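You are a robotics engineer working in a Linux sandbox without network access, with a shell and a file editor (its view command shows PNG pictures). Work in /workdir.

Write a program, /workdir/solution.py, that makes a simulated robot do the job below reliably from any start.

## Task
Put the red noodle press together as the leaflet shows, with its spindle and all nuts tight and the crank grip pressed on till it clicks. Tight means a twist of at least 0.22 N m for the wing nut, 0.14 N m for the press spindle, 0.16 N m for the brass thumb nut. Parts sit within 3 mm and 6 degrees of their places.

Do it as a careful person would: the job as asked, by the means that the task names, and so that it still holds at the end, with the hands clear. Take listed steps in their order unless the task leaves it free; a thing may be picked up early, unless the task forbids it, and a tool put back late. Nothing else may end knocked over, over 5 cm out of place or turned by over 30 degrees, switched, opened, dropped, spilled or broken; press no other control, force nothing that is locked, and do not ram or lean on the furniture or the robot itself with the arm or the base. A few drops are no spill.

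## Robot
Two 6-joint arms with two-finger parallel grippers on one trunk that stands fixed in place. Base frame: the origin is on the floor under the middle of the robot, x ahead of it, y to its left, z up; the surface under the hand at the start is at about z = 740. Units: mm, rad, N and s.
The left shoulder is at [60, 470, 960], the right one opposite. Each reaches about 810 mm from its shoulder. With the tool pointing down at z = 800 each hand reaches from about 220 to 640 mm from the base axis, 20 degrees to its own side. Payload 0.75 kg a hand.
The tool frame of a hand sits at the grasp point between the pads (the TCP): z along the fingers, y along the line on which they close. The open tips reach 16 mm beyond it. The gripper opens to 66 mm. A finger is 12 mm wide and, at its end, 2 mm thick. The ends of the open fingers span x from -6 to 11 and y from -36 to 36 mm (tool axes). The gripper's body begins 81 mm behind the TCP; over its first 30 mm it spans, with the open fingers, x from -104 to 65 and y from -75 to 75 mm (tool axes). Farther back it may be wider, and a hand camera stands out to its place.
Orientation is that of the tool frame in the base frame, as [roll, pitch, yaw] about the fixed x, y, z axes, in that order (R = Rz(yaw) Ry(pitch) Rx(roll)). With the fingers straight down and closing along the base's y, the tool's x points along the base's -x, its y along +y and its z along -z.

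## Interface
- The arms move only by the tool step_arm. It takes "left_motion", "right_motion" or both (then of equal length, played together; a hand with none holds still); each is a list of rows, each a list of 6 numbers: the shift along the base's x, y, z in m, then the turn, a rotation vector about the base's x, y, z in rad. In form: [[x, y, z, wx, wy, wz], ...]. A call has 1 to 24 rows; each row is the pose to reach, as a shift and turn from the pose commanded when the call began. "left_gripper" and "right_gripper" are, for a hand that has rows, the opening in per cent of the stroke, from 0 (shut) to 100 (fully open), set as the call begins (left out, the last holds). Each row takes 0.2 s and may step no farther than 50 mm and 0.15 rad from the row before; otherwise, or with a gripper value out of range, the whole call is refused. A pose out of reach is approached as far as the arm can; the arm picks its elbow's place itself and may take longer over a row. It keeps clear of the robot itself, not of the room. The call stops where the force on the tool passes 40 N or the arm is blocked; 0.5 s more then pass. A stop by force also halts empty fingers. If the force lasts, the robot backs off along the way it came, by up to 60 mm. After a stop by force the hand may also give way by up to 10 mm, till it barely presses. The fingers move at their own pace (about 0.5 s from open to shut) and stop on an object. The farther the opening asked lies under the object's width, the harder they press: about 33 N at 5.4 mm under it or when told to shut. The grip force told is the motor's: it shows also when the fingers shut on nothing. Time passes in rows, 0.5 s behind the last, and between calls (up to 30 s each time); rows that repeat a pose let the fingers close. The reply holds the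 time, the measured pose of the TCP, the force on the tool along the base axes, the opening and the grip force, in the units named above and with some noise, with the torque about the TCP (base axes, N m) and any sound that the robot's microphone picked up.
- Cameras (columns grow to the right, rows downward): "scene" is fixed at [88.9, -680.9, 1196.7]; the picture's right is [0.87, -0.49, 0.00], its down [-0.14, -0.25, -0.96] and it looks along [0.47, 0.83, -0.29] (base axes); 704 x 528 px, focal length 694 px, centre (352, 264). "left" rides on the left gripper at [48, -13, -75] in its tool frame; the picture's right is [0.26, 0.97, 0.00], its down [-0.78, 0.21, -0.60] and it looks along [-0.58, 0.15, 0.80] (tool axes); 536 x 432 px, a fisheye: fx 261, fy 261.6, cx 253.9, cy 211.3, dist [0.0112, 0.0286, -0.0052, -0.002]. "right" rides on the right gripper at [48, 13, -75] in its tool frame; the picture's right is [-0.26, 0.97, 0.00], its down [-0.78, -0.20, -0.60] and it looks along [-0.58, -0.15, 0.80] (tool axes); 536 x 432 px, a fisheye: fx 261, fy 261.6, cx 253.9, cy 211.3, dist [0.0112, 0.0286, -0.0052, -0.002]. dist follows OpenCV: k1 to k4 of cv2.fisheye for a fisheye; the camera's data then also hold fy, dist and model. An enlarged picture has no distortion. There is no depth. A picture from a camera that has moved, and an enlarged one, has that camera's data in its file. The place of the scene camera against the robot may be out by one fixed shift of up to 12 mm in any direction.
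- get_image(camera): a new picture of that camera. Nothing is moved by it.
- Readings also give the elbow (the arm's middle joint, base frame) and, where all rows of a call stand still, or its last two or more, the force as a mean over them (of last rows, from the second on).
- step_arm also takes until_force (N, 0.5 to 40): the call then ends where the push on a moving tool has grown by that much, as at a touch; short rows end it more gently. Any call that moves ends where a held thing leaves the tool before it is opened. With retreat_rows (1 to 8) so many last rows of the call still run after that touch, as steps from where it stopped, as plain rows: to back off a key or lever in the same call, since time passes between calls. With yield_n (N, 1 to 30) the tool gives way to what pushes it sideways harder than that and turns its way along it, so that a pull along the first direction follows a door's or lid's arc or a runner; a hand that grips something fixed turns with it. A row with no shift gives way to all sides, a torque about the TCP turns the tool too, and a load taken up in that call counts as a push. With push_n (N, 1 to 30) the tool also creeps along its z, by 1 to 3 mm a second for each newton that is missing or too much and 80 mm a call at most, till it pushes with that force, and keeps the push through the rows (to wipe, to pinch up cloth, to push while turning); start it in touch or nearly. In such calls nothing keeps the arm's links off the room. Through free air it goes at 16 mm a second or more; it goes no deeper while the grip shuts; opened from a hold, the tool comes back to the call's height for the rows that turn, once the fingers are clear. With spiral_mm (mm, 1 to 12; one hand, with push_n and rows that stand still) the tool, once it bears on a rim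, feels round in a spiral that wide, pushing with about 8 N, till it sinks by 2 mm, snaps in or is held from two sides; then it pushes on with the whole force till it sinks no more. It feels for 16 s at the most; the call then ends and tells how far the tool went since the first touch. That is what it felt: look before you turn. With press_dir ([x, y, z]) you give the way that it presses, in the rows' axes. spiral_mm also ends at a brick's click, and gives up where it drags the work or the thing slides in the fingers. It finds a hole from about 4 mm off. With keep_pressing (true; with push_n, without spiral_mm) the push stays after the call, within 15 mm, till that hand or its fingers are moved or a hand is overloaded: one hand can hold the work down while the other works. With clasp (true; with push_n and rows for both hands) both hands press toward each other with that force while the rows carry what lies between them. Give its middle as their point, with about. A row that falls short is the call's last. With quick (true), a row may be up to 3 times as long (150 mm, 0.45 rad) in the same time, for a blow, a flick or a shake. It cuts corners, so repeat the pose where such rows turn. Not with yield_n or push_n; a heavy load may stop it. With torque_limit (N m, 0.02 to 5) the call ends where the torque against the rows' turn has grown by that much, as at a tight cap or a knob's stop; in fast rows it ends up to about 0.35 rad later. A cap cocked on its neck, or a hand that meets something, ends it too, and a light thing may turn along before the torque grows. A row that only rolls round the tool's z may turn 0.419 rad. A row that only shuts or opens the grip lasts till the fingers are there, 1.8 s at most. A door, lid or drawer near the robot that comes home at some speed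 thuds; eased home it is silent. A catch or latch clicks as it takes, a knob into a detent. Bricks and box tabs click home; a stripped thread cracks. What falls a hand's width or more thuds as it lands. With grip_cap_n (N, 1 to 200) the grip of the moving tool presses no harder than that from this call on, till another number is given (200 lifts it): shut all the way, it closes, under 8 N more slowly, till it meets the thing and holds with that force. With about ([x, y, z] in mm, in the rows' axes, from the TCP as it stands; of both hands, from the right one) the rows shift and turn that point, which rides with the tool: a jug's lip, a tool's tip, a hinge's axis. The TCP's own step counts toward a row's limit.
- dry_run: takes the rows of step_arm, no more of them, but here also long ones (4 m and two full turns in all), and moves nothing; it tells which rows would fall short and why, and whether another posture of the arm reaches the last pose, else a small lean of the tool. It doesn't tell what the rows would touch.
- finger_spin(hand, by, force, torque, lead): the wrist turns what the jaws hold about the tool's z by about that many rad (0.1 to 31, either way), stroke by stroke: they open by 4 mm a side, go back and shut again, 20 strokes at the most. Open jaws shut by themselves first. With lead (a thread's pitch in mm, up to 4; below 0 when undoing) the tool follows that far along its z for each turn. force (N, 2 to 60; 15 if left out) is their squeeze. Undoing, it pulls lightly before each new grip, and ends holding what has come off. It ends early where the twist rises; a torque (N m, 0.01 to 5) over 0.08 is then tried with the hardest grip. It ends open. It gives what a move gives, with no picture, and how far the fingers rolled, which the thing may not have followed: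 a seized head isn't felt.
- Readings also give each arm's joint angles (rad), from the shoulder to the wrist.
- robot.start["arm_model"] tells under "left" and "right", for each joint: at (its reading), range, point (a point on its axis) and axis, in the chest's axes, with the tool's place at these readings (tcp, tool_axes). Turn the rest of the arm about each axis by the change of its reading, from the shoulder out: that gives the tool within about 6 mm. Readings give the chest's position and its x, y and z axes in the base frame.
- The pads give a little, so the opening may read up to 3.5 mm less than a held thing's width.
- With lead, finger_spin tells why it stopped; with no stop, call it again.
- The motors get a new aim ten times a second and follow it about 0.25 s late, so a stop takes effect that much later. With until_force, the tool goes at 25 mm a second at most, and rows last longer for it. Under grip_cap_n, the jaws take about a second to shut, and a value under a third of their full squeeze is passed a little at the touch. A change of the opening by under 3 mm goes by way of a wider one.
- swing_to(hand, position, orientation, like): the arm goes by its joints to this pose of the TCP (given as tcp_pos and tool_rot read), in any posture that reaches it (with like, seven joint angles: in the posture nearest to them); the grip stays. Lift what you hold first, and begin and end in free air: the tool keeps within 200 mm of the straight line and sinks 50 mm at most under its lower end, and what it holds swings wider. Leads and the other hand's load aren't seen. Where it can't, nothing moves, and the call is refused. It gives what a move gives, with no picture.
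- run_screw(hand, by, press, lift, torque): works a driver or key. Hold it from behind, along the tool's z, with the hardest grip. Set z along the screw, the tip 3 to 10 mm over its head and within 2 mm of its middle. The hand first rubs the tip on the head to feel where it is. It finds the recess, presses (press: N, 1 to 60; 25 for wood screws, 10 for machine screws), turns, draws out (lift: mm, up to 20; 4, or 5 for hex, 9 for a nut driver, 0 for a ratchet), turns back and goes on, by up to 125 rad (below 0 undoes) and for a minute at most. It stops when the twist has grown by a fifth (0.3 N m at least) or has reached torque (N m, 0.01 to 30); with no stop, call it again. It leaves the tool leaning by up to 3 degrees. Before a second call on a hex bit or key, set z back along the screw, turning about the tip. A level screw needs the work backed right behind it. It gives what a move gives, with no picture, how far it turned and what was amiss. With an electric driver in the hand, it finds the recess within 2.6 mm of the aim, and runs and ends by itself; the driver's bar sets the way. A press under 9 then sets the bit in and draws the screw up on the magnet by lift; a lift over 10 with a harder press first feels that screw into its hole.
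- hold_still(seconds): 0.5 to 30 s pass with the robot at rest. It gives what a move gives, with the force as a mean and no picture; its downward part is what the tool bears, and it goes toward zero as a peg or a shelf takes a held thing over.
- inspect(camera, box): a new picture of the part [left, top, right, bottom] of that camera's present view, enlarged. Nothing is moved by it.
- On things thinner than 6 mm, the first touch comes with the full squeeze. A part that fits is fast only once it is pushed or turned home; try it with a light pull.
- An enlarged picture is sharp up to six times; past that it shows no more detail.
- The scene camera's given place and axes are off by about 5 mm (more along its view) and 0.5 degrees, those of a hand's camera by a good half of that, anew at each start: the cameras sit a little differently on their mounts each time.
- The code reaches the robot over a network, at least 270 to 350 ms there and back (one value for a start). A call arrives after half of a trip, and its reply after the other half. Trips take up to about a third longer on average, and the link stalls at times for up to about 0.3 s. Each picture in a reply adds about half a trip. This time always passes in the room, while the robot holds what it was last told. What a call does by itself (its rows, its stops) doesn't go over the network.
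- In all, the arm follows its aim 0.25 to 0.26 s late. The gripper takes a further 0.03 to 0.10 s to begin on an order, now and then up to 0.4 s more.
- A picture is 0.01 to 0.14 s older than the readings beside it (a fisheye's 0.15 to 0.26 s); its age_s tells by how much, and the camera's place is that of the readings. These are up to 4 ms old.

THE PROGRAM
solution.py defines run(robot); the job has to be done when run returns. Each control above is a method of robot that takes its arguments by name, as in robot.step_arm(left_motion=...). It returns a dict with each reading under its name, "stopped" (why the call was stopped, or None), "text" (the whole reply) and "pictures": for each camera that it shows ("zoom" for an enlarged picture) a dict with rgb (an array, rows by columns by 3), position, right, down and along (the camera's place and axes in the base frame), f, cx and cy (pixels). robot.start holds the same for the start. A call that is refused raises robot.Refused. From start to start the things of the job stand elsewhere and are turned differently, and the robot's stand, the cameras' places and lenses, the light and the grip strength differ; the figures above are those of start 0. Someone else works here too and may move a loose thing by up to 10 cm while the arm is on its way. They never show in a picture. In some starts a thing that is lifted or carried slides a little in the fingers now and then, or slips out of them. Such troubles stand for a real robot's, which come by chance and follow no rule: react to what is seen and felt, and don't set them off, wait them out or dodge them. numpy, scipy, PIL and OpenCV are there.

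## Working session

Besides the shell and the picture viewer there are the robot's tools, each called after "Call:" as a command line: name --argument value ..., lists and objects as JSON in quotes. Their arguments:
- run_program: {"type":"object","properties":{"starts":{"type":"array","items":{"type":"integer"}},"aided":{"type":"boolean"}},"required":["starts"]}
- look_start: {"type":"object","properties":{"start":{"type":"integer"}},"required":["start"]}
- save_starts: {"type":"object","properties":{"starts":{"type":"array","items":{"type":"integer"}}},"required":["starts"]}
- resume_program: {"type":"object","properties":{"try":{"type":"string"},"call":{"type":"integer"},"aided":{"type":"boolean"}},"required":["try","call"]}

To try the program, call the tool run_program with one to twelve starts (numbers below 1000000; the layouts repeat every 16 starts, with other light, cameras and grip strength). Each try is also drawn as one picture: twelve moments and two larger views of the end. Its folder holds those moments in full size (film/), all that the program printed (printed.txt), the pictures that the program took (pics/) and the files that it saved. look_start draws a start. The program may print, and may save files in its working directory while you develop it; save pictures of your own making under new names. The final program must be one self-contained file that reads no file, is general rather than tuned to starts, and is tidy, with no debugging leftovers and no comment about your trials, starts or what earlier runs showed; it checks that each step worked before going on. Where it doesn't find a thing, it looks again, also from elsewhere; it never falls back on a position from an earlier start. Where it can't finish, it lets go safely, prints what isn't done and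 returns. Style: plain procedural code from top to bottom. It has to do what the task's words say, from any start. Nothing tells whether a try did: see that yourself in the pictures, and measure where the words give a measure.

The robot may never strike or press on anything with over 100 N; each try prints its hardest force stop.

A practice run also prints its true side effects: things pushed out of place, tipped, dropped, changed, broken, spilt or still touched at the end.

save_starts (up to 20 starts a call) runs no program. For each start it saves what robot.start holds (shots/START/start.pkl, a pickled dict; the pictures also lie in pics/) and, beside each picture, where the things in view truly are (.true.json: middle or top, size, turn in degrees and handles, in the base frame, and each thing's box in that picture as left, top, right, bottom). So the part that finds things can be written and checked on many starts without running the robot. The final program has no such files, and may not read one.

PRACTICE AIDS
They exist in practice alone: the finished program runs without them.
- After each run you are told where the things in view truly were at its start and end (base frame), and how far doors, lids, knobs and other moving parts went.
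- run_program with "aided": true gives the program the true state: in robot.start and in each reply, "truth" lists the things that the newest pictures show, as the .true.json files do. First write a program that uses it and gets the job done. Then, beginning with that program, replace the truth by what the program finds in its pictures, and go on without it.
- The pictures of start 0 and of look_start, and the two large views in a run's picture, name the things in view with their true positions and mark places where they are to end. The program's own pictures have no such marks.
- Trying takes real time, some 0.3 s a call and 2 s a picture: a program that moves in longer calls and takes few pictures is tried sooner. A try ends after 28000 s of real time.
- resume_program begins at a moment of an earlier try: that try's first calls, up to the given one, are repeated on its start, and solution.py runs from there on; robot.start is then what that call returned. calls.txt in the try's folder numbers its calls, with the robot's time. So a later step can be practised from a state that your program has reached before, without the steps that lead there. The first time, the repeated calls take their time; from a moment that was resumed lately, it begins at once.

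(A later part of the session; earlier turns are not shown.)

```bash
cd /workdir && cat src/a_base.py src/b_shapes.py src/c_fit.py
```

```text
"""Assemble the noodle press with two soft arms, guided by their hand cameras.

Lengths are in mm, angles in rad, poses are 4 x 4 matrices.
"""
import cv2
import numpy as np
from scipy.optimize import least_squares
from scipy.sparse.csgraph import dijkstra
from scipy.spatial import ConvexHull
from scipy.spatial.transform import Rotation

TABLE = 740.0
HANDS = ("left", "right")
UP = np.array([0.0, 0.0, 1.0])
DEG = np.pi / 180


# ---------------------------------------------------------------- poses

def frame(position=(0, 0, 0), turn=(0, 0, 0)):
    """The pose with this position and rotation vector."""
    pose = np.eye(4)
    pose[:3, :3] = cv2.Rodrigues(np.array(turn, float))[0]
    pose[:3, 3] = position
    return pose


def upright(x, y, z, yaw=0.0):
    return frame((x, y, z), (0, 0, yaw))


def inverse(pose):
    back = np.eye(4)
    back[:3, :3] = pose[:3, :3].T
    back[:3, 3] = -pose[:3, :3].T @ pose[:3, 3]
    return back


def carry(pose, points):
    return np.asarray(points, float) @ pose[:3, :3].T + pose[:3, 3]


def rotation_vector(pose):
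    return Rotation.from_matrix(pose[:3, :3]).as_rotvec()


def yaw_of(pose):
    return np.arctan2(pose[1, 0] - pose[0, 1], pose[0, 0] + pose[1, 1])


def lean_of(pose):
    return np.arccos(np.clip(pose[2, 2], -1, 1))


def standing(pose):
    return lean_of(pose) < 25 * DEG


def wrap(angle, period=2 * np.pi):
    return (angle + period / 2) % period - period / 2


def about(pivot, shift=(0, 0, 0), turn=(0, 0, 0)):
    """The motion that turns about the pivot and then shifts."""
    motion = frame(turn=turn)
    motion[:3, 3] = np.asarray(pivot) + shift - motion[:3, :3] @ pivot
    return motion


def length(vector):
    return np.linalg.norm(vector, axis=-1)


# ---------------------------------------------------------------- shapes
# A shape holds its edges (points and tangents), its round flanks, whose outline depends
# on the view, convex solids that hide what lies behind them, and blocks to keep clear of
# (middle, half sizes and the radius by which they are widened sideways).

def shape(*pieces):
    body = {key: [item for piece in pieces for item in piece.get(key, [])]
            for key in ("edges", "flanks", "solids", "blocks")}
    if body["blocks"]:
        blocks = np.array(body["blocks"])
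        halves = blocks[:, 3:6] + blocks[:, 6:] * (1, 1, 0)
        body["bounds"] = np.array([(blocks[:, :3] - halves).min(0), (blocks[:, :3] + halves).max(0)])
    return body


def solid(corners):
    planes = ConvexHull(corners).equations
    return planes[np.unique(planes.round(4), axis=0, return_index=True)[1]]


def circle(radius, z, x=0.0, y=0.0, lobes=0.0):
    """A level circle; with lobes its radius swells by that share eight times round."""
    angle = np.linspace(0, 2 * np.pi, int(8 * radius) + 8, endpoint=False)
    ring = radius * (1 + lobes * np.cos(8 * angle)) * np.exp(1j * angle)
    step = (np.roll(ring, -1) - np.roll(ring, 1)) / 2
    return {"edges": [np.c_[x + ring.real, y + ring.imag, z + 0 * angle, step.real, step.imag, 0 * angle]]}


def line(start, end):
    start, end = np.array(start, float), np.array(end, float)
    count = int(length(end - start) + 0.37) + 1
    share = (np.arange(count)[:, None] + 0.5) / count
    return {"edges": [np.c_[start + share * (end - start), np.tile((end - start) / count, (count, 1))]]}


def lathe(profile, x=0.0, y=0.0, rims=None):
    """A turned body from (radius, z) pairs; rims lists the pairs that show as edges."""
    pieces = [circle(*profile[i], x, y) for i in (range(len(profile)) if rims is None else rims)]
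    ring = np.exp(2j * np.pi * np.arange(16) / 16)
    for (r0, z0), (r1, z1) in zip(profile, profile[1:]):
        if z1 > z0:
            corners = [(x + r * c.real, y + r * c.imag, z) for r, z in ((r0, z0), (r1, z1)) for c in ring]
            pieces.append({"flanks": [(x, y, r0, z0, r1, z1)], "solids": [solid(corners)],
                           "blocks": [(x, y, (z0 + z1) / 2, 0, 0, (z1 - z0) / 2, max(r0, r1))]})
    return shape(*pieces)


def prism(outline, z0, z1, pose=np.eye(4)):
    low, high = (carry(pose, [(x, y, z) for x, y in outline]) for z in (z0, z1))
    lines = [line(a, b) for ring in (low, high) for a, b in zip(ring, np.roll(ring, 1, 0))]
    lines += [line(a, b) for a, b in zip(low, high)]
    corners = np.r_[low, high]
    block = np.r_[(corners.max(0) + corners.min(0)) / 2, np.ptp(corners, axis=0) / 2, 0]
    return shape({"solids": [solid(corners)], "blocks": [block]}, *lines)


def hoop(inner, outer, z0, z1):
    """A flat ring, open in the middle."""
    turns = np.exp(2j * np.pi * np.arange(17) / 16)
    sectors = [solid([(r * c.real, r * c.imag, z) for r in (inner + 0.6, outer) for c in pair for z in (z0, z1)])
               for pair in zip(turns, turns[1:])]
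    return shape({**lathe([(outer, z0), (outer, z1)]), "solids": sectors}, circle(inner, z0), circle(inner, z1))


def box(x0, x1, y0, y1, z0, z1):
    return prism([(x0, y0), (x1, y0), (x1, y1), (x0, y1)], z0, z1)


# ---------------------------------------------------------------- fitting shapes to pictures

def prepare(picture):
    """Add the camera's pose and the colour gradients to a picture."""
    view = dict(picture)
    view["pose"] = np.eye(4)
    view["pose"][:3, :3] = Rotation.from_matrix(np.c_[view["right"], view["down"], view["along"]]).as_matrix()
    view["pose"][:3, 3] = view["position"]
    view["tone"] = cv2.GaussianBlur(view["rgb"].astype(np.float32) + 25, (0, 0), 0.9)
    return view


def project(view, points):
    x, y, z = np.moveaxis(carry(inverse(view["pose"]), points), -1, 0)
    if view.get("model") == "fisheye":
        radius = np.hypot(x, y) + 1e-9
        angle = np.arctan2(radius, z)
        scale = angle * np.polyval(np.r_[view["dist"][::-1], 1], np.minimum(angle, 1.5) ** 2) / radius
    else:
        scale = 1 / np.maximum(z, 1e-3)
    return np.stack([view["cx"] - 0.5 + view["f"] * x * scale,
                     view["cy"] - 0.5 + view.get("fy", view["f"]) * y * scale], -1)


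def hidden(eye, points, bodies):
    """Which points lie behind any of the bodies (shape, pose), seen from the eye."""
    result = np.zeros(len(points), bool)
    for body, pose in bodies:
        local, source = carry(inverse(pose), points), carry(inverse(pose), eye)
        for planes in body["solids"]:
            near = local @ planes[:, :3].T + planes[:, 3] + 0.15
            far = source @ planes[:, :3].T + planes[:, 3] + 0.15
            crossing = near / np.where(near == far, 1e-9, near - far)
            enter = np.where(near > 0, np.where(far < 0, crossing, 2), 0).max(1)
            leave = np.where((near <= 0) & (far > 0), crossing, 1).min(1)
            result |= enter < leave
    return result


def outline(body, eye):
    """Edge points and tangents of a shape for an eye given in its own frame."""
    edges = list(body["edges"])
    for x, y, r0, z0, r1, z1 in body["flanks"]:
        towards = complex(eye[0] - x, eye[1] - y)
        cos = (r0 + (r1 - r0) / (z1 - z0) * (eye[2] - z0)) / (abs(towards) + 1e-9)
        if abs(cos) < 1:
            for side in (1, -1):
                out = np.exp(1j * (np.angle(towards) + side * np.arccos(cos)))
                edges += line((x + r0 * out.real, y + r0 * out.imag, z0),
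                              (x + r1 * out.real, y + r1 * out.imag, z1))["edges"]
    edges = np.concatenate(edges)
    return edges[:, :3], edges[:, 3:]


def visible_edges(view, bodies, others=(), count=500):
    """About count evenly spread points on the visible edges of the bodies, with their tangents."""
    eye = view["pose"][:3, 3]
    found = []
    for body, pose in bodies:
        points, tangents = outline(body, carry(inverse(pose), eye))
        found.append(np.c_[carry(pose, points), tangents @ pose[:3, :3].T])
    points, tangents = np.hsplit(np.concatenate(found), 2)
    pixels = project(view, points)
    inside = np.all((pixels > 4) & (pixels < np.array(view["tone"].shape[1::-1]) - 5), axis=1)
    travel = np.cumsum(length(project(view, points + tangents) - pixels) * inside)
    spacing = max(travel[-1] / (2 * count), 2.0)
    chosen = np.flatnonzero(np.diff(travel // spacing, prepend=0) > 0)
    chosen = chosen[~hidden(eye, points[chosen], list(bodies) + list(others))]
    return points[chosen], tangents[chosen]


def image_normals(view, points, tangents):
    pixels = project(view, points)
    along = project(view, points + 0.1 * tangents) - pixels
    along /= length(along)[:, None] + 1e-12
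    return pixels, along[:, ::-1] * (1, -1)


def edge_peaks(view, pixels, normals, reach):
    """Offsets and strengths of the colour steps along each normal."""
    steps = np.arange(-reach - 2, reach + 3)
    profile = 0
    for aside in (-2, 0, 2):
        spots = pixels[:, None] + steps[:, None] * normals[:, None] + aside * (normals[:, None, ::-1] * (1, -1))
        profile = profile + cv2.remap(view["tone"], spots.astype(np.float32), None, cv2.INTER_LINEAR,
                                      borderMode=cv2.BORDER_REPLICATE)
    change = (profile[:, 2:] - profile[:, :-2]) / 2
    slope = length(change)
    before, here, after = slope[:, :-2], slope[:, 1:-1], slope[:, 2:]
    contrast = length(change[:, 1:-1] / profile[:, 2:-2])
    peak = (here >= before) & (here > after) & (contrast > 0.012)
    offsets = steps[2:-2] + 0.5 * (before - after) / np.where(peak, before - 2 * here + after, 1)
    return offsets, peak * contrast / (contrast + 0.04)


def fit(view, bodies, pivot, freedom, others=(), reaches=(10, 5, 3), start=None):
    """Move the bodies together till their edges lie on those of the picture.

    Each row of freedom is one standard deviation of a possible (shift, turn) about the pivot.
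    Returns the motion, the share of edge points that found an edge, and the covariance of
    the shift and turn.
    """
    amounts = np.zeros(len(freedom)) if start is None else np.array(start, float)
    share, information = 0.0, np.eye(len(freedom))

    def motion_of(values):
        return about(pivot, *np.split(values @ freedom, 2))

    for reach in reaches:
        motion = motion_of(amounts)
        points, tangents = visible_edges(view, [(body, motion @ pose) for body, pose in bodies], others)
        if len(points) < 12:
            return motion, 0.0, freedom.T @ freedom
        pixels, normals = image_normals(view, points, tangents)
        offsets, strength = edge_peaks(view, pixels, normals, reach)
        points = carry(inverse(motion), points)
        slopes = np.stack([((project(view, carry(motion_of(amounts + 1e-3 * unit), points)) - pixels) * normals).sum(1)
                           for unit in np.eye(len(freedom))], 1) * 1e3
        rows, change = np.arange(len(points)), np.zeros(len(freedom))
        for width in np.geomspace(0.6 * reach, max(0.25 * reach, 0.9), 6):
            gaps = offsets - (slopes @ change)[:, None]
            liking = strength * np.exp(-0.5 * (gaps / width) ** 2)
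            best = liking.argmax(1)
            weights = liking[rows, best] / (3 * width) ** 2
            information = slopes.T @ (slopes * weights[:, None]) + np.eye(len(freedom))
            change = np.linalg.solve(information, slopes.T @ (weights * offsets[rows, best]) - amounts)
        amounts += change
        share = (strength * np.exp(-0.5 * ((offsets - (slopes @ change)[:, None]) / 1.2) ** 2)).max(1).mean()
    return motion_of(amounts), share, freedom.T @ np.linalg.inv(information) @ freedom


def edge_field(view, shrink):
    """How strongly each pixel of the shrunk picture is an edge, for 12 directions of the normal."""
    key = ("field", shrink)
    if key not in view:
        tone = cv2.resize(np.log(view["tone"]), None, fx=1 / shrink, fy=1 / shrink, interpolation=cv2.INTER_AREA)
        gx, gy = (cv2.Sobel(tone, cv2.CV_32F, *order, scale=1 / 8) for order in ((1, 0), (0, 1)))
        xx, yy, xy = (gx * gx).sum(2), (gy * gy).sum(2), (gx * gy).sum(2)
        power = np.sqrt(xx + yy)
        power = power / (power + 0.04) / (xx + yy + 1e-9)
        angles = np.arange(12, dtype=np.float32) * np.float32(np.pi / 6)
        view[key] = np.stack([power * ((xx - yy) * np.cos(a) + 2 * xy * np.sin(a)) for a in angles])
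    return view[key]


def edge_scores(view, pixels, normals, shrink):
    """Mean agreement of the picture's edges with sets of pixels (..., point, 2) and their normals."""
    field = edge_field(view, shrink)
    bins = np.rint(np.arctan2(normals[..., 1], normals[..., 0]) * 12 / np.pi).astype(int) % 12
    column, row = np.moveaxis(((pixels + 0.5) / shrink).astype(int), -1, 0)
    inside = (column >= 0) & (column < field.shape[2]) & (row >= 0) & (row < field.shape[1])
    return (field[bins, row * inside, column * inside] * inside).mean(-1)


def locate(view, bodies, pivot, freedom, others=(), tries=3):
    """Like fit, but first searches the whole range that the freedom allows."""
    points, tangents = visible_edges(view, bodies, others, count=160)
    if len(points) < 12:
        return np.eye(4), 0.0, freedom.T @ freedom
    pixels, normals = image_normals(view, points, tangents)
    flow = np.stack([project(view, carry(about(pivot, *np.split(1e-3 * row, 2)), points)) - pixels
                     for row in freedom]) * 1e3
    modes, spread, _ = np.linalg.svd((flow * normals).sum(2) / np.sqrt(len(points)), full_matrices=False)
    for shrink in (2, 3, 4, 6, 8, 12):
        halves = np.floor(2.5 * spread / (0.8 * shrink)).astype(int)
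        if np.prod(2 * halves + 1.0) < 25000:
            break
    grid = np.stack(np.meshgrid(*[np.arange(-n, n + 1) * 0.8 * shrink / (s + 1e-9)
                                  for n, s in zip(halves, spread)]), -1).reshape(-1, len(spread))
    grid = grid[length(grid) < 3.2]
    moved = pixels + np.tensordot(grid @ modes.T, flow, 1)
    scores = edge_scores(view, moved, normals, shrink) - 0.004 * length(grid) ** 2
    results = []
    for _ in range(tries):
        best = scores.argmax()
        if np.isinf(scores[best]):
            break
        results.append(fit(view, bodies, pivot, freedom, others, (2 * shrink + 2, shrink + 2, 3), modes @ grid[best]))
        scores[length((grid - grid[best]) * spread) < 2 * shrink] = -np.inf
    return max(results, key=lambda result: result[1])
```

```bash
cd /workdir && cat src/d_parts.py src/e_arm.py src/f_move.py
```

```text
# ---------------------------------------------------------------- the things of the job
# Each stands upright on z = 0 of its own frame. The stand's x points away from the robot.

POST_Y = 58.0
SQUARE = [(1, 1), (1, -1), (-1, -1), (-1, 1)]
ON_EDGE = frame(turn=(np.pi / 2, 0, 0))
WING = [(7, 2.1), (18.6, 8.3), (19.8, 18.5), (16.5, 21.6), (6.6, 12)]

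CORES = {
    "sieve": shape(lathe([(35, 0), (35, 14)]), circle(31.5, 14)),
    "die": lathe([(20.3, 0), (20.3, 6), (27, 6), (27, 16), (20.8, 16), (20.8, 25.5), (18.8, 28)], rims=[0, 2, 3, 5, 6]),
    "ring": hoop(21.3, 27, 0, 6.8),
    "barrel": shape(lathe([(26, 0), (26, 75)]), circle(22.7, 75)),
    "piston": lathe([(19.5, 0), (21, 1.8), (21, 33.1), (20.3, 34)], rims=[1, 2]),
    "cross head": shape(lathe([(12, 16), (12, 20)]), circle(7.3, 20)),
    "wing nut": shape(lathe([(8, 0), (8, 12)]), circle(4.7, 12)),
    "spindle": shape(lathe([(4.3, 0), (5.1, 0.8), (5.1, 22), (5.8, 22), (5.8, 85), (14, 85), (14, 99)], rims=[0, 5, 6]),
                     lathe([(3.85, 120), (3.85, 133), (2.8, 134.3)], rims=[2])),
    "wheel": shape(hoop(38, 45, 0, 10), lathe([(13, 0), (13, 22)], rims=[1])),
    "thumb nut": shape(lathe([(9, 0), (9, 7), (13.4, 7), (13.4, 18), (11.7, 20)], rims=[0, 2, 4]), circle(4.1, 20)),
    "crank grip": lathe([(8, 0), (8, 22), (9, 29.7), (6, 36)], rims=[0, 3]),
    "tub": lathe([(26, 0), (26, 56), (28, 56), (28, 68)], rims=[0, 2, 3]),
    "block": shape(box(-30, 30, -30, 30, 0, 49), circle(7.3, 49)),
}
PIN = lathe([(3.2, 10), (3.2, 30)], 40.5, 0)
DOUGH = shape(circle(22.5, 10), circle(22.5, 55), {"solids": lathe([(22, 10), (22, 55)])["solids"] + hoop(22.7, 26, 0, 75)["solids"]})
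SHAPES = {
    **CORES,
    "sieve": shape(CORES["sieve"], box(-88, -33, -6.8, 6.8, 0, 16.6)),
    "barrel": shape({**hoop(22.7, 26, 0, 75), "solids": []}, DOUGH),
    "cross head": shape(CORES["cross head"], box(-15, 15, -73, 73, 0, 16),
                        circle(4.8, 16, 0, POST_Y), circle(4.8, 16, 0, -POST_Y)),
    "wing nut": shape(CORES["wing nut"],
                      *[prism([(side * x, z) for x, z in WING], -1.7, 1.7, ON_EDGE) for side in (1, -1)]),
    "spindle": shape(CORES["spindle"], box(-4.75, 4.75, -4.75, 4.75, 99, 120)),
    "wheel": shape(CORES["wheel"], PIN,
                   *[line((5.4 * a, 5.4 * b, 22), (5.4 * b, -5.4 * a, 22)) for a, b in SQUARE],
                   *[prism([(12, -3.7), (38.5, -3.7), (38.5, 3.7), (12, 3.7)], 1, 7.6, upright(0, 0, 0, k * np.pi / 2))
                     for k in range(4)]),
    "thumb nut": shape(lathe([(9, 0), (9, 7), (13.4, 7), (13.4, 18), (11.5, 20)], rims=[0]),
                       *[circle(r, z, lobes=-0.03) for r, z in ((13.6, 7), (13.6, 18), (11.7, 20), (4.1, 20))]),
    "stand": shape(box(-54.7, 54.7, -89.5, 89.5, 0, 8), box(-36, 36, -72, 72, 62.3, 72), circle(21, 72),
                   *[lathe([(4.3, 8), (4.3, 10.4)], 43 * a, 78 * b, [1]) for a, b in SQUARE],
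                   *[piece for side in (1, -1) for piece in (
                       box(-29.6, 29.6, side * 50.3, side * 65.3, 8, 62.3),
                       box(-39.8, 35.5, side * 36.5, side * 40.2, 8, 14.8),
                       lathe([(6.3, 72), (6.3, 200.2), (3.7, 200.2), (3.7, 229), (2.9, 230)],
                             0, side * POST_Y, [0, 1, 4]))]),
}
# The turn after which a thing looks the same again; round things aren't listed.
PERIODS = {"sieve": 2 * np.pi, "cross head": np.pi, "wing nut": np.pi, "spindle": np.pi / 2,
           "wheel": 2 * np.pi, "thumb nut": np.pi / 4, "block": np.pi / 2, "stand": np.pi}
# How a fallen part lies: the point of its axis over its spot, that point's height, and the axis' rise.
FALLEN = {"barrel": (37.5, 26, 0), "piston": (17, 21, 0), "wing nut": (10, 8, 0), "spindle": (67, 12, 6 * DEG),
          "thumb nut": (12, 13.2, 0), "crank grip": (18, 8.6, 2 * DEG)}
# Brightness, redness and blueness against the table, the plainest things first.
TINTS = {"sieve": (-0.38, -0.4, 0.51), "wheel": (-0.8, -0.06, 0.15), "cross head": (-0.54, 0.47, 0.11),
         "ring": (-0.25, 0.4, -0.36), "die": (0.11, 0.06, -0.36), "piston": (0.32, -0.09, 0.12),
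         "barrel": (-0.13, -0.04, 0.07), "thumb nut": (-0.19, 0.1, -0.41), "block": (-0.16, 0.08, -0.11),
         "crank grip": (-0.27, 0.07, -0.13), "wing nut": (-0.19, -0.05, 0.1)}
SEARCH_ORDER = tuple(TINTS) + ("spindle",)
# The leaflet's order. Each part has its mate, its seat in the mate's frame, and how far it goes in.
SEATS = {
    "sieve": ("stand", (0, 0, 8), 0),
    "die": ("stand", (0, 0, 66), 6),
    "ring": ("die", (0, 0, 16), 12),
    "barrel": ("die", (0, 0, 22.8), 5.2),
    "piston": ("barrel", (0, 0, 55), 20),
    "cross head": ("stand", (0, 0, 200.2), 30),
    "wing nut 1": ("stand", (0, POST_Y, 216.2), 14),
    "wing nut 2": ("stand", (0, -POST_Y, 216.2), 14),
    "spindle": ("cross head", (0, 0, -20), 40),
    "wheel": ("spindle", (0, 0, 98.7), 35.5),
    "thumb nut": ("spindle", (0, 0, 120.5), 14),
    "crank grip": ("wheel", (40.5, 0, 10), 20),
}
PARTS = tuple(SEATS)
# The pitch of each thread, and how far above its seat the part meets it.
THREADS = {"wing nut": (1.25, 8.0), "spindle": (4.0, 12.0), "thumb nut": (1.25, 8.0)}
CATCH = 2.5  # how far above its seat the crank grip meets its catch


def kind_of(name):
    return name.rstrip(" 0123456789")


def bodies_of(job, without=()):
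    """(shape, pose) of all things that stand on the table or sit on the press."""
    return [(SHAPES[kind_of(name)], pose) for name, pose in job["things"].items() if name not in without]


def press_bodies(job, without=None):
    return [(SHAPES[kind_of(name)], job["things"][name]) for name in ["stand"] + job["fitted"] if name != without]


# ---------------------------------------------------------------- the arm and the room it needs
# Joints: waist, shoulder, elbow, forearm roll, wrist pitch, wrist roll.

UPPER_ARM, FOREARM, HAND = np.array([59.55, 0, 300]), 300.0, 199.74
JOINT_AXES = (2, 1, 1, 2, 1, 2)
JOINT_LOW = np.array([-2.6, -1.6, 0.5, -2.85, 0.25, -2.85])
JOINT_HIGH = np.array([2.6, 1.16, 2.9, 2.85, 2.05, 2.85])
STROKE = 66.0
DECK = (181.0, 837.0)  # front and top of the plate that the arms stand on
TIP = np.array([2.6, 0.0, 16.0])


def turning(axis, angles):
    """Poses turned by the angles about one of the coordinate axes."""
    poses = np.tile(np.eye(4), np.shape(angles) + (1, 1))
    a, b = (axis + 1) % 3, (axis + 2) % 3
    poses[..., a, a] = poses[..., b, b] = np.cos(angles)
    poses[..., b, a] = np.sin(angles)
    poses[..., a, b] = -poses[..., b, a]
    return poses


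def links(arm, joints):
    """The frame behind each joint, and last that of the tool."""
    frames, pose = [], frame(arm["shoulder"])
    for index, reach in enumerate((0 * UP, UPPER_ARM, FOREARM * UP, 0 * UP, 0 * UP, HAND * UP)):
        frames.append(pose @ turning(JOINT_AXES[index], joints[..., index]))
        pose = frames[-1] @ frame(reach)
    return frames + [pose]


def tool_at(arm, joints):
    return links(arm, joints)[-1]


def joints_for(arm, poses):
    """The joints that give the tool these poses, with the elbow up and the wrist bent forward."""
    wrist = poses[..., :3, 3] - HAND * poses[..., :3, 2] - arm["shoulder"]
    upper, kink = length(UPPER_ARM), np.arctan2(UPPER_ARM[0], UPPER_ARM[2])
    waist = np.arctan2(wrist[..., 1], wrist[..., 0])
    bend = np.arccos(np.clip((length(wrist) ** 2 - upper ** 2 - FOREARM ** 2) / (2 * upper * FOREARM), -1, 1))
    rise = (np.arctan2(length(wrist[..., :2]), wrist[..., 2])
            - np.arctan2(FOREARM * np.sin(bend), upper + FOREARM * np.cos(bend)))
    rest = turning(1, -rise - bend) @ turning(2, -waist) @ poses
    return np.stack([waist, rise - kink, bend + kink, np.arctan2(rest[..., 1, 2], rest[..., 0, 2]),
                     np.arccos(np.clip(rest[..., 2, 2], -1, 1)), np.arctan2(rest[..., 2, 1], -rest[..., 2, 0])], -1)


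def in_range(joints):
    return np.all((joints > JOINT_LOW) & (joints < JOINT_HIGH), axis=-1)


def strain(joints):
    """A cost for postures in which the arm is nearly stretched or the wrist nearly straight."""
    return (3 * np.maximum(1.15 - joints[..., 2], 0) ** 2 + 3 * np.maximum(0.7 - joints[..., 4], 0) ** 2
            + 0.05 * joints[..., 3] ** 2 + 0.02 * joints[..., 5] ** 2)


def heading(azimuth, tilt):
    """The tool's turn with its fingers tilted from straight down toward the azimuth, camera below."""
    return turning(2, azimuth) @ turning(1, np.pi - np.asarray(tilt))


def shifted(poses, shift):
    poses = np.array(poses) + np.zeros(np.shape(shift)[:-1] + (4, 4))
    poses[..., :3, 3] += shift
    return poses


def rest_pose(arm):
    return shifted(heading(0, 0.3), arm["shoulder"] + (220, 0, 130))


def other_arm(job, arm):
    return job["arms"][HANDS[1 - HANDS.index(arm["hand"])]]


def finger_corners(opening, z):
    """The corners of both fingers' sections at the given z of the tool."""
    wide = np.interp(z, (-81, -60, -52, 16), (22, 26, 27, 5.6))
    inner, outer = np.interp(z, (-81, 16), (7, 0)), np.interp(z, (-81, -48, 16), (26, 26, 2))
    return np.array([[(TIP[0] + x * wide, side * (opening / 2 + y), z) for x in (-1, 1) for y in (inner, outer)]
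                     for side in (1, -1)])


def fingertips(opening):
    """The three edges of each fingertip that the hand's camera sees against the room."""
    edges = (((7.0, 0, 16.4), (-1.6, 0, 16.4)), ((-2.6, 0.1, 15.4), (-10.4, 2.2, -9.6)), ((8.0, 2, 15.4), (13.5, 12, -9.6)))
    return shape(*[line(*[(x, side * (opening / 2 + y), z) for x, y, z in edge]) for edge in edges for side in (1, -1)])


def fingers(opening):
    """The fingers as a shape that hides things, drawn a little thicker than they are."""
    corners = np.concatenate([finger_corners(opening, z) for z in (-81, -52, 16)], 1)
    swell = 1.2 * np.array([(a, b, c) for a, b in SQUARE for c in (1, -1)])
    return shape({"solids": [solid((finger[:, None] + swell).reshape(-1, 3)) for finger in corners]})


def hand_balls(arm, opening):
    """Balls (x, y, z, radius) in the tool frame that cover the hand."""
    corners = np.stack([finger_corners(opening, z) for z in (16, 9, 2, -6, -14, -23, -32, -41, -50, -60, -70)])
    points = np.concatenate([corners.reshape(-1, 3), corners[:, :, 1::2].mean(2).reshape(-1, 3)])
    rail = [(x, y, -93, 13) for x in (-8, 13) for y in np.linspace(-66, 66, 9)]
    wrist = [(-8, 0, -120, 25), (8, 0, -120, 25), (0, 0, -145, 32), (0, 0, -172, 33), (0, 0, -200, 38), (-48, 0, -127, 20)]
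    housing = [(x, y, z, 17) for x, z in ((-72, -130), (-90, -115), (-92, -128)) for y in (-10, 10)]
    camera = [(55, arm["lens"][1, 3], -80, 12), (38, arm["lens"][1, 3], -80, 7)]
    return np.r_[np.c_[points, np.zeros(len(points))], rail, wrist, housing, camera]


def distance_to(bodies, points, reach=90.0):
    """Signed distance of the points from the nearest of the bodies, or the reach where none lies within it."""
    reach = reach + np.zeros(points.shape[:-1])
    nearest = reach.copy()
    for body, pose in bodies:
        middle, half = body["bounds"].mean(0), np.ptp(body["bounds"], axis=0) / 2
        beyond = abs(points - carry(pose, middle)) - abs(pose[:3, :3]) @ half
        near = np.maximum(np.maximum(beyond[..., 0], beyond[..., 1]), beyond[..., 2]) < reach
        if near.any():
            x, y, z, dx, dy, dz, radius = np.array(body["blocks"], np.float32).T[:, :, None]
            local = carry(inverse(pose), points[near]).astype(np.float32).T
            x, y, z = abs(local[0] - x) - dx, abs(local[1] - y) - dy, abs(local[2] - z) - dz
            aside = np.hypot(np.maximum(x, 0), np.maximum(y, 0)) + np.minimum(np.maximum(x, y), 0) - radius
            gaps = np.hypot(np.maximum(aside, 0), np.maximum(z, 0)) + np.minimum(np.maximum(aside, z), 0)
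            nearest[near] = np.minimum(nearest[near], gaps.min(0))
    return nearest


def rim_of(kind, pose):
    return carry(pose, np.concatenate(SHAPES[kind]["edges"])[::7, :3])


def clearance(job, arm, joints, opening, bodies, load=None, enough=24.0):
    """For each posture, the least room between the arm, with its load (name, pose in the tool), and all else."""
    frames = links(arm, joints)
    balls = hand_balls(arm, opening)
    if load:
        points = rim_of(kind_of(load[0]), load[1])
        balls = np.r_[balls, np.c_[points, np.zeros(len(points))]]
    centres = balls[:, :3] @ np.swapaxes(frames[-1][..., :3, :3], -1, -2) + frames[-1][..., None, :3, 3]
    share = np.array([[0.4], [0.55], [0.7], [0.85]])
    forearm = frames[2][..., None, :3, 3] * (1 - share) + frames[3][..., None, :3, 3] * share
    centres = np.concatenate([centres, forearm], -2)
    radii, tips = np.r_[balls[:, 3], [40] * 4], np.r_[balls[:, 2] > 0, [False] * 4]
    x, y, z = np.moveaxis(carry(inverse(job["things"]["stand"]), centres), -1, 0)
    table, leaflet, cupboard = z + 5.5 * tips, 175 + 0.45 * z - x, np.maximum.reduce([370 - y, z - 260, -60 - x])
    misread = np.minimum(tool_at(arm, joints - arm["offsets"]) - frames[-1], 0)[..., None, :3, 3]
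    deck = ((centres + misread)[..., ::2] - DECK).max(-1)
    parked = length(centres - carry(rest_pose(other_arm(job, arm)), (-20, 0, -90))) - 125
    gaps = np.minimum.reduce([distance_to(bodies, centres, radii + enough), table, leaflet, cupboard, deck, parked])
    return (gaps + 2.5 * tips - radii).min(-1)


# ---------------------------------------------------------------- moving
# An arm's true joints are its readings plus fixed offsets, which are found from pictures.
# Its soft motors are aimed past the goal by their sag and, in the way they turn, their friction.

FRICTION = np.array([0.0053, 0.011, 0.009, 0.0025, 0.003, 0.004])
SOFTNESS = np.array([0, 0.033, 0.035, 0.12, 0.07, 0.27]) / 1000
HAND_WEIGHT = 4.5


class Setback(Exception):
    """A step didn't work out; the text tells what was seen or felt."""


def sag(arm, joints, middle=(-12, 0, -125)):
    """How far the joints give under the hand's weight, or under as much at another point of the tool."""
    frames = links(arm, joints)
    weight = frames[-1][..., :3, :] @ (*middle, 1)
    return SOFTNESS * np.stack([(np.cross(weight - pose[..., :3, 3], -UP) * pose[..., :3, axis]).sum(-1)
                                for pose, axis in zip(frames, JOINT_AXES)], -1)


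def take_readings(job, reply):
    for hand, arm in job["arms"].items():
        read = np.array(reply[hand + "_joint angles"])[[0, 1, 3, 4, 5, 6]] * arm["signs"]
        pose = frame(reply[hand + "_tcp_pos"], Rotation.from_euler("xyz", reply[hand + "_tool_rot"]).as_rotvec())
        finer = joints_for(arm, pose)
        arm["read"] = finer if abs(finer - read).max() < 0.02 else read
        arm["opening"] = reply[hand + "_gripper_width"]
        arm["force"], arm["moment"] = np.array(reply[hand + "_force"]), np.array(reply[hand + "_moment"])
    job["heard"] += str(reply.get("heard", ""))
    return reply


def joints_now(arm):
    return arm["read"] + arm["offsets"]


def tool_now(arm):
    return tool_at(arm, joints_now(arm))


def forget_aim(arm):
    """After a stop the motors' aim is only roughly known; the next free move tells it better."""
    arm["aim"] = arm["read"] - sag(arm, arm["read"])
    arm["drag"], arm["drift"], arm["trust"] = np.zeros(6), np.zeros(6), 0.15


def drive(job, arm, path, opening=None, wait=0, since=None, push=0.0, **options):
    """Run through the true joints of the path, a row each, after wait rows for the fingers to move.

    In touch with something the arm lags behind, so since gives the goal of the move before,
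    and push the force (N) with which the fingertips are to bear down, for each row or for all.
    """
    path, job["last arm"] = np.reshape(path, (-1, 6)), arm
    aims, before = [arm["aim"]] * wait, joints_now(arm) if since is None else since
    for joints, force in zip(path, np.broadcast_to(push, len(path))):
        arm["drag"] = np.clip(arm["drag"] + (joints - before) / 0.0016, -1, 1)
        give = sag(arm, joints) - sag(arm, joints, TIP) * force / HAND_WEIGHT
        aims.append(joints - arm["offsets"] - give + FRICTION * arm["drag"] - arm["drift"])
        before = joints
    if opening is not None:
        options[arm["hand"] + "_gripper"] = float(np.clip(100 * opening / STROKE, 0, 100))
    rows, most = [], 2.9 if options.get("quick") else 0.97
    for start, end in zip([arm["aim"]] + aims, aims):
        a, b = tool_at(arm, start), tool_at(arm, end)
        count = int(max(length((b - a)[:3, 3]) / 48, length(rotation_vector(b @ inverse(a))) / 0.147) / most) + 1
        rows += [start + (end - start) * (k + 1) / count for k in range(count)]
    while rows:
        origin, batch, rows = tool_at(arm, arm["aim"]), rows[:24], rows[24:]
        motion = [np.r_[(pose - origin)[:3, 3] / 1000, rotation_vector(pose @ inverse(origin))].tolist()
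                  for pose in tool_at(arm, np.array(batch))]
        reply = take_readings(job, job["robot"].step_arm(**{arm["hand"] + "_motion": motion}, **options))
        arm["aim"] = batch[-1]
        if "as far as the arm can" in reply["text"]:
            reply["stopped"] = reply["stopped"] or "out of reach"
        if reply["stopped"]:
            forget_aim(arm)
            return reply
    if since is None and len(path):
        surprise = arm["read"] - sag(arm, arm["read"]) - arm["aim"] + FRICTION * arm["drag"] - arm["drift"]
        arm["drift"] += surprise - arm["trust"] * np.clip(surprise, -0.01, 0.01)
        arm["trust"] = min(arm["trust"] + 0.25, 0.65)
    return reply


def go(job, arm, path, opening=None, **options):
    """Drive a path on which nothing should stop the hand."""
    reply = drive(job, arm, path, opening, **options)
    if reply["stopped"]:
        raise Setback("the %s hand was stopped: %s" % (arm["hand"], reply["stopped"]))


def straight(arm, start, end, step=12.0):
    """The joints along the straight way between two poses of the tool, the start left out."""
    shift, turn = (end - start)[:3, 3], rotation_vector(end @ inverse(start))
    count = int(max(length(shift), 250 * length(turn)) / step) + 1
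    return joints_for(arm, np.array([about(start[:3, 3], shift * k / count, turn * k / count) @ start
                                     for k in range(1, count + 1)]))


def sweep(arm, start, end, step):
    """Evenly spaced joints from start to end, so that the tool goes about step mm between them."""
    poses = tool_at(arm, np.linspace(start, end, 9))
    travel = max(max(length((b - a)[:3, 3]), 310 * length(rotation_vector(b @ inverse(a))))
                 for a, b in zip(poses, poses[1:]))
    count = int(max(8 * travel, 150 * abs(end - start).max()) / step) + 1
    return np.linspace(start, end, count + 1)[1:]


def glide(job, arm, pose, step=12.0, **options):
    go(job, arm, straight(arm, tool_now(arm), pose, step), **options)


def settle(job, arm, pose, within, point=(0, 0, 8), tries=6):
    """Go to the pose in free air and nudge till the given point of the tool is that near; returns its miss."""
    for attempt in range(tries):
        glide(job, arm, pose, 8.0)
        miss = length((carry(tool_now(arm), point) - carry(pose, point)) * (1, 1, 0.6))
        if miss < within + 0.1 * attempt:
            break
    return miss


def clear_chain(job, arm, stops, opening, tolls):
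    """The shortest chain of clear legs from the first of the stops to the second, or None.

    Each leg tried gets a toll: 1 if it has ample room, 1.6 if it is tight, and 0 if it is barred.
    """
    bodies = bodies_of(job)
    room = clearance(job, arm, stops, opening, bodies, arm["load"])
    costs = length((stops[:, None] - stops) * (500, 450, 350, 120, 200, 100)) + 60
    costs[2:][room[2:] < min(7, room[:2].min())] = 0
    for leg, toll in tolls.items():
        costs[leg] *= toll
    for _ in range(250):
        way, previous = dijkstra(costs, indices=0, return_predecessors=True)
        if np.isinf(way[1]):
            break
        chain = [1]
        while chain[0]:
            chain.insert(0, previous[chain[0]])
        legs = [leg for leg in zip(chain, chain[1:]) if leg not in tolls]
        if not legs:
            return stops[chain]
        for a, b in legs:
            path = sweep(arm, stops[a], stops[b], 10)
            gone, along = 10 * np.arange(1, len(path) + 1), clearance(job, arm, path, opening, bodies, arm["load"])
            ample, tight = (np.all(along > np.minimum(np.minimum(room[a] + rise * gone, room[b] + rise * (gone[-1] - gone))
                                                      - 2.5, most)) for rise, most in ((0.1, 18), (0.025, 11)))
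            tolls[a, b] = 1 if ample else 1.6 * tight
            costs[a, b] *= tolls[a, b]
    return None


def route(job, arm, goal, opening):
    """Waypoints in joints from here to the goal that keep clear of everything known."""
    stops = [joints_now(arm), goal]
    ends, poses = tool_at(arm, np.array(stops)), []
    for pose in ends:
        inward, back = (arm["shoulder"] - pose[:3, 3]) * (1, 1, 0), -pose[:3, 2] * (1, 1, 0)
        poses += [shifted(pose, shift) for shift in (
            40 * UP, 125 * UP, 80 * UP - 40 * pose[:3, 2], 30 * UP - 90 * pose[:3, 2], 120 * back, (-70, 0, 0), (-120, 0, 30),
            (-170, 0, 90), 160 * UP + 0.1 * inward, 280 * UP + 0.25 * inward, 60 * UP + 0.25 * inward)]
    poses += [shifted(heading(0, 0.3), (x, y * arm["shoulder"][1], 1080)) for x in (220, 330) for y in (0.2, 0.7)]
    chance, tolls = job["chance"], {}
    for spread in (30, 50, 80, 120, 0):
        stops += [joints for joints in joints_for(arm, np.array(poses)) if in_range(joints)]
        chain = clear_chain(job, arm, np.array(stops), opening, tolls)
        if chain is not None:
            return chain
        poses = [about(pose[:3, 3], spread * chance.normal((-0.5, 0, 0.7), 0.8), spread * chance.normal(0, 0.003, 3)) @ pose
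                 for pose in ends for _ in range(25)]
    raise Setback("there is no clear way for the hand")


def travel(job, arm, pose, opening=None):
    """Take the tool to the pose by a clear way, the slower the less room there is, with the other arm out of it."""
    if length((pose - rest_pose(arm))[:3, 3]) > 1:
        park(job, other_arm(job, arm))
    widest = max(arm["opening"], opening or 0)
    stops = route(job, arm, joints_for(arm, pose), widest)
    path = np.concatenate([stops[:1]] + [sweep(arm, a, b, 4.0) for a, b in zip(stops, stops[1:])])
    pace = np.clip(1.5 * clearance(job, arm, path, widest, bodies_of(job), arm["load"]), 12, 24 if arm["load"] else 36)
    rows = np.cumsum(4.0 / pace) - 4.0 / pace[0]
    marks = np.r_[np.arange(1, rows[-1] - 0.6), np.maximum(rows[-1] - (0.3, 0.05, 0), 0)]
    go(job, arm, np.stack([np.interp(marks, rows, joint) for joint in path.T], 1), opening)


def park(job, arm):
    if length((tool_now(arm) - rest_pose(arm))[:3, 3]) > 40:
        travel(job, arm, rest_pose(arm))


def start_job(robot):
    job = {"robot": robot, "arms": {}, "things": {}, "sightings": [], "fitted": [], "cleared": [], "headroom": 180, "heard": "",
           "chance": np.random.default_rng(0)}
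    for hand in HANDS:
        job["arms"][hand] = {
            "hand": hand, "signs": np.array([-1, 1, 1, -1, 1, -1]) if hand == "left" else np.ones(6),
            "shoulder": np.add(robot.start["arm_model"][hand]["point"][1], robot.start["chest position"]).round(),
            "offsets": np.zeros(6), "mount": np.eye(4), "finger sightings": [], "load": None}
    take_readings(job, robot.start)
    for hand, arm in job["arms"].items():
        arm["lens"] = inverse(tool_at(arm, arm["read"])) @ prepare(robot.start["pictures"][hand])["pose"]
        arm["optics"] = {key: value for key, value in robot.start["pictures"][hand].items() if key != "rgb"}
        forget_aim(arm)
        arm["trust"] = 0.65
    return job
```

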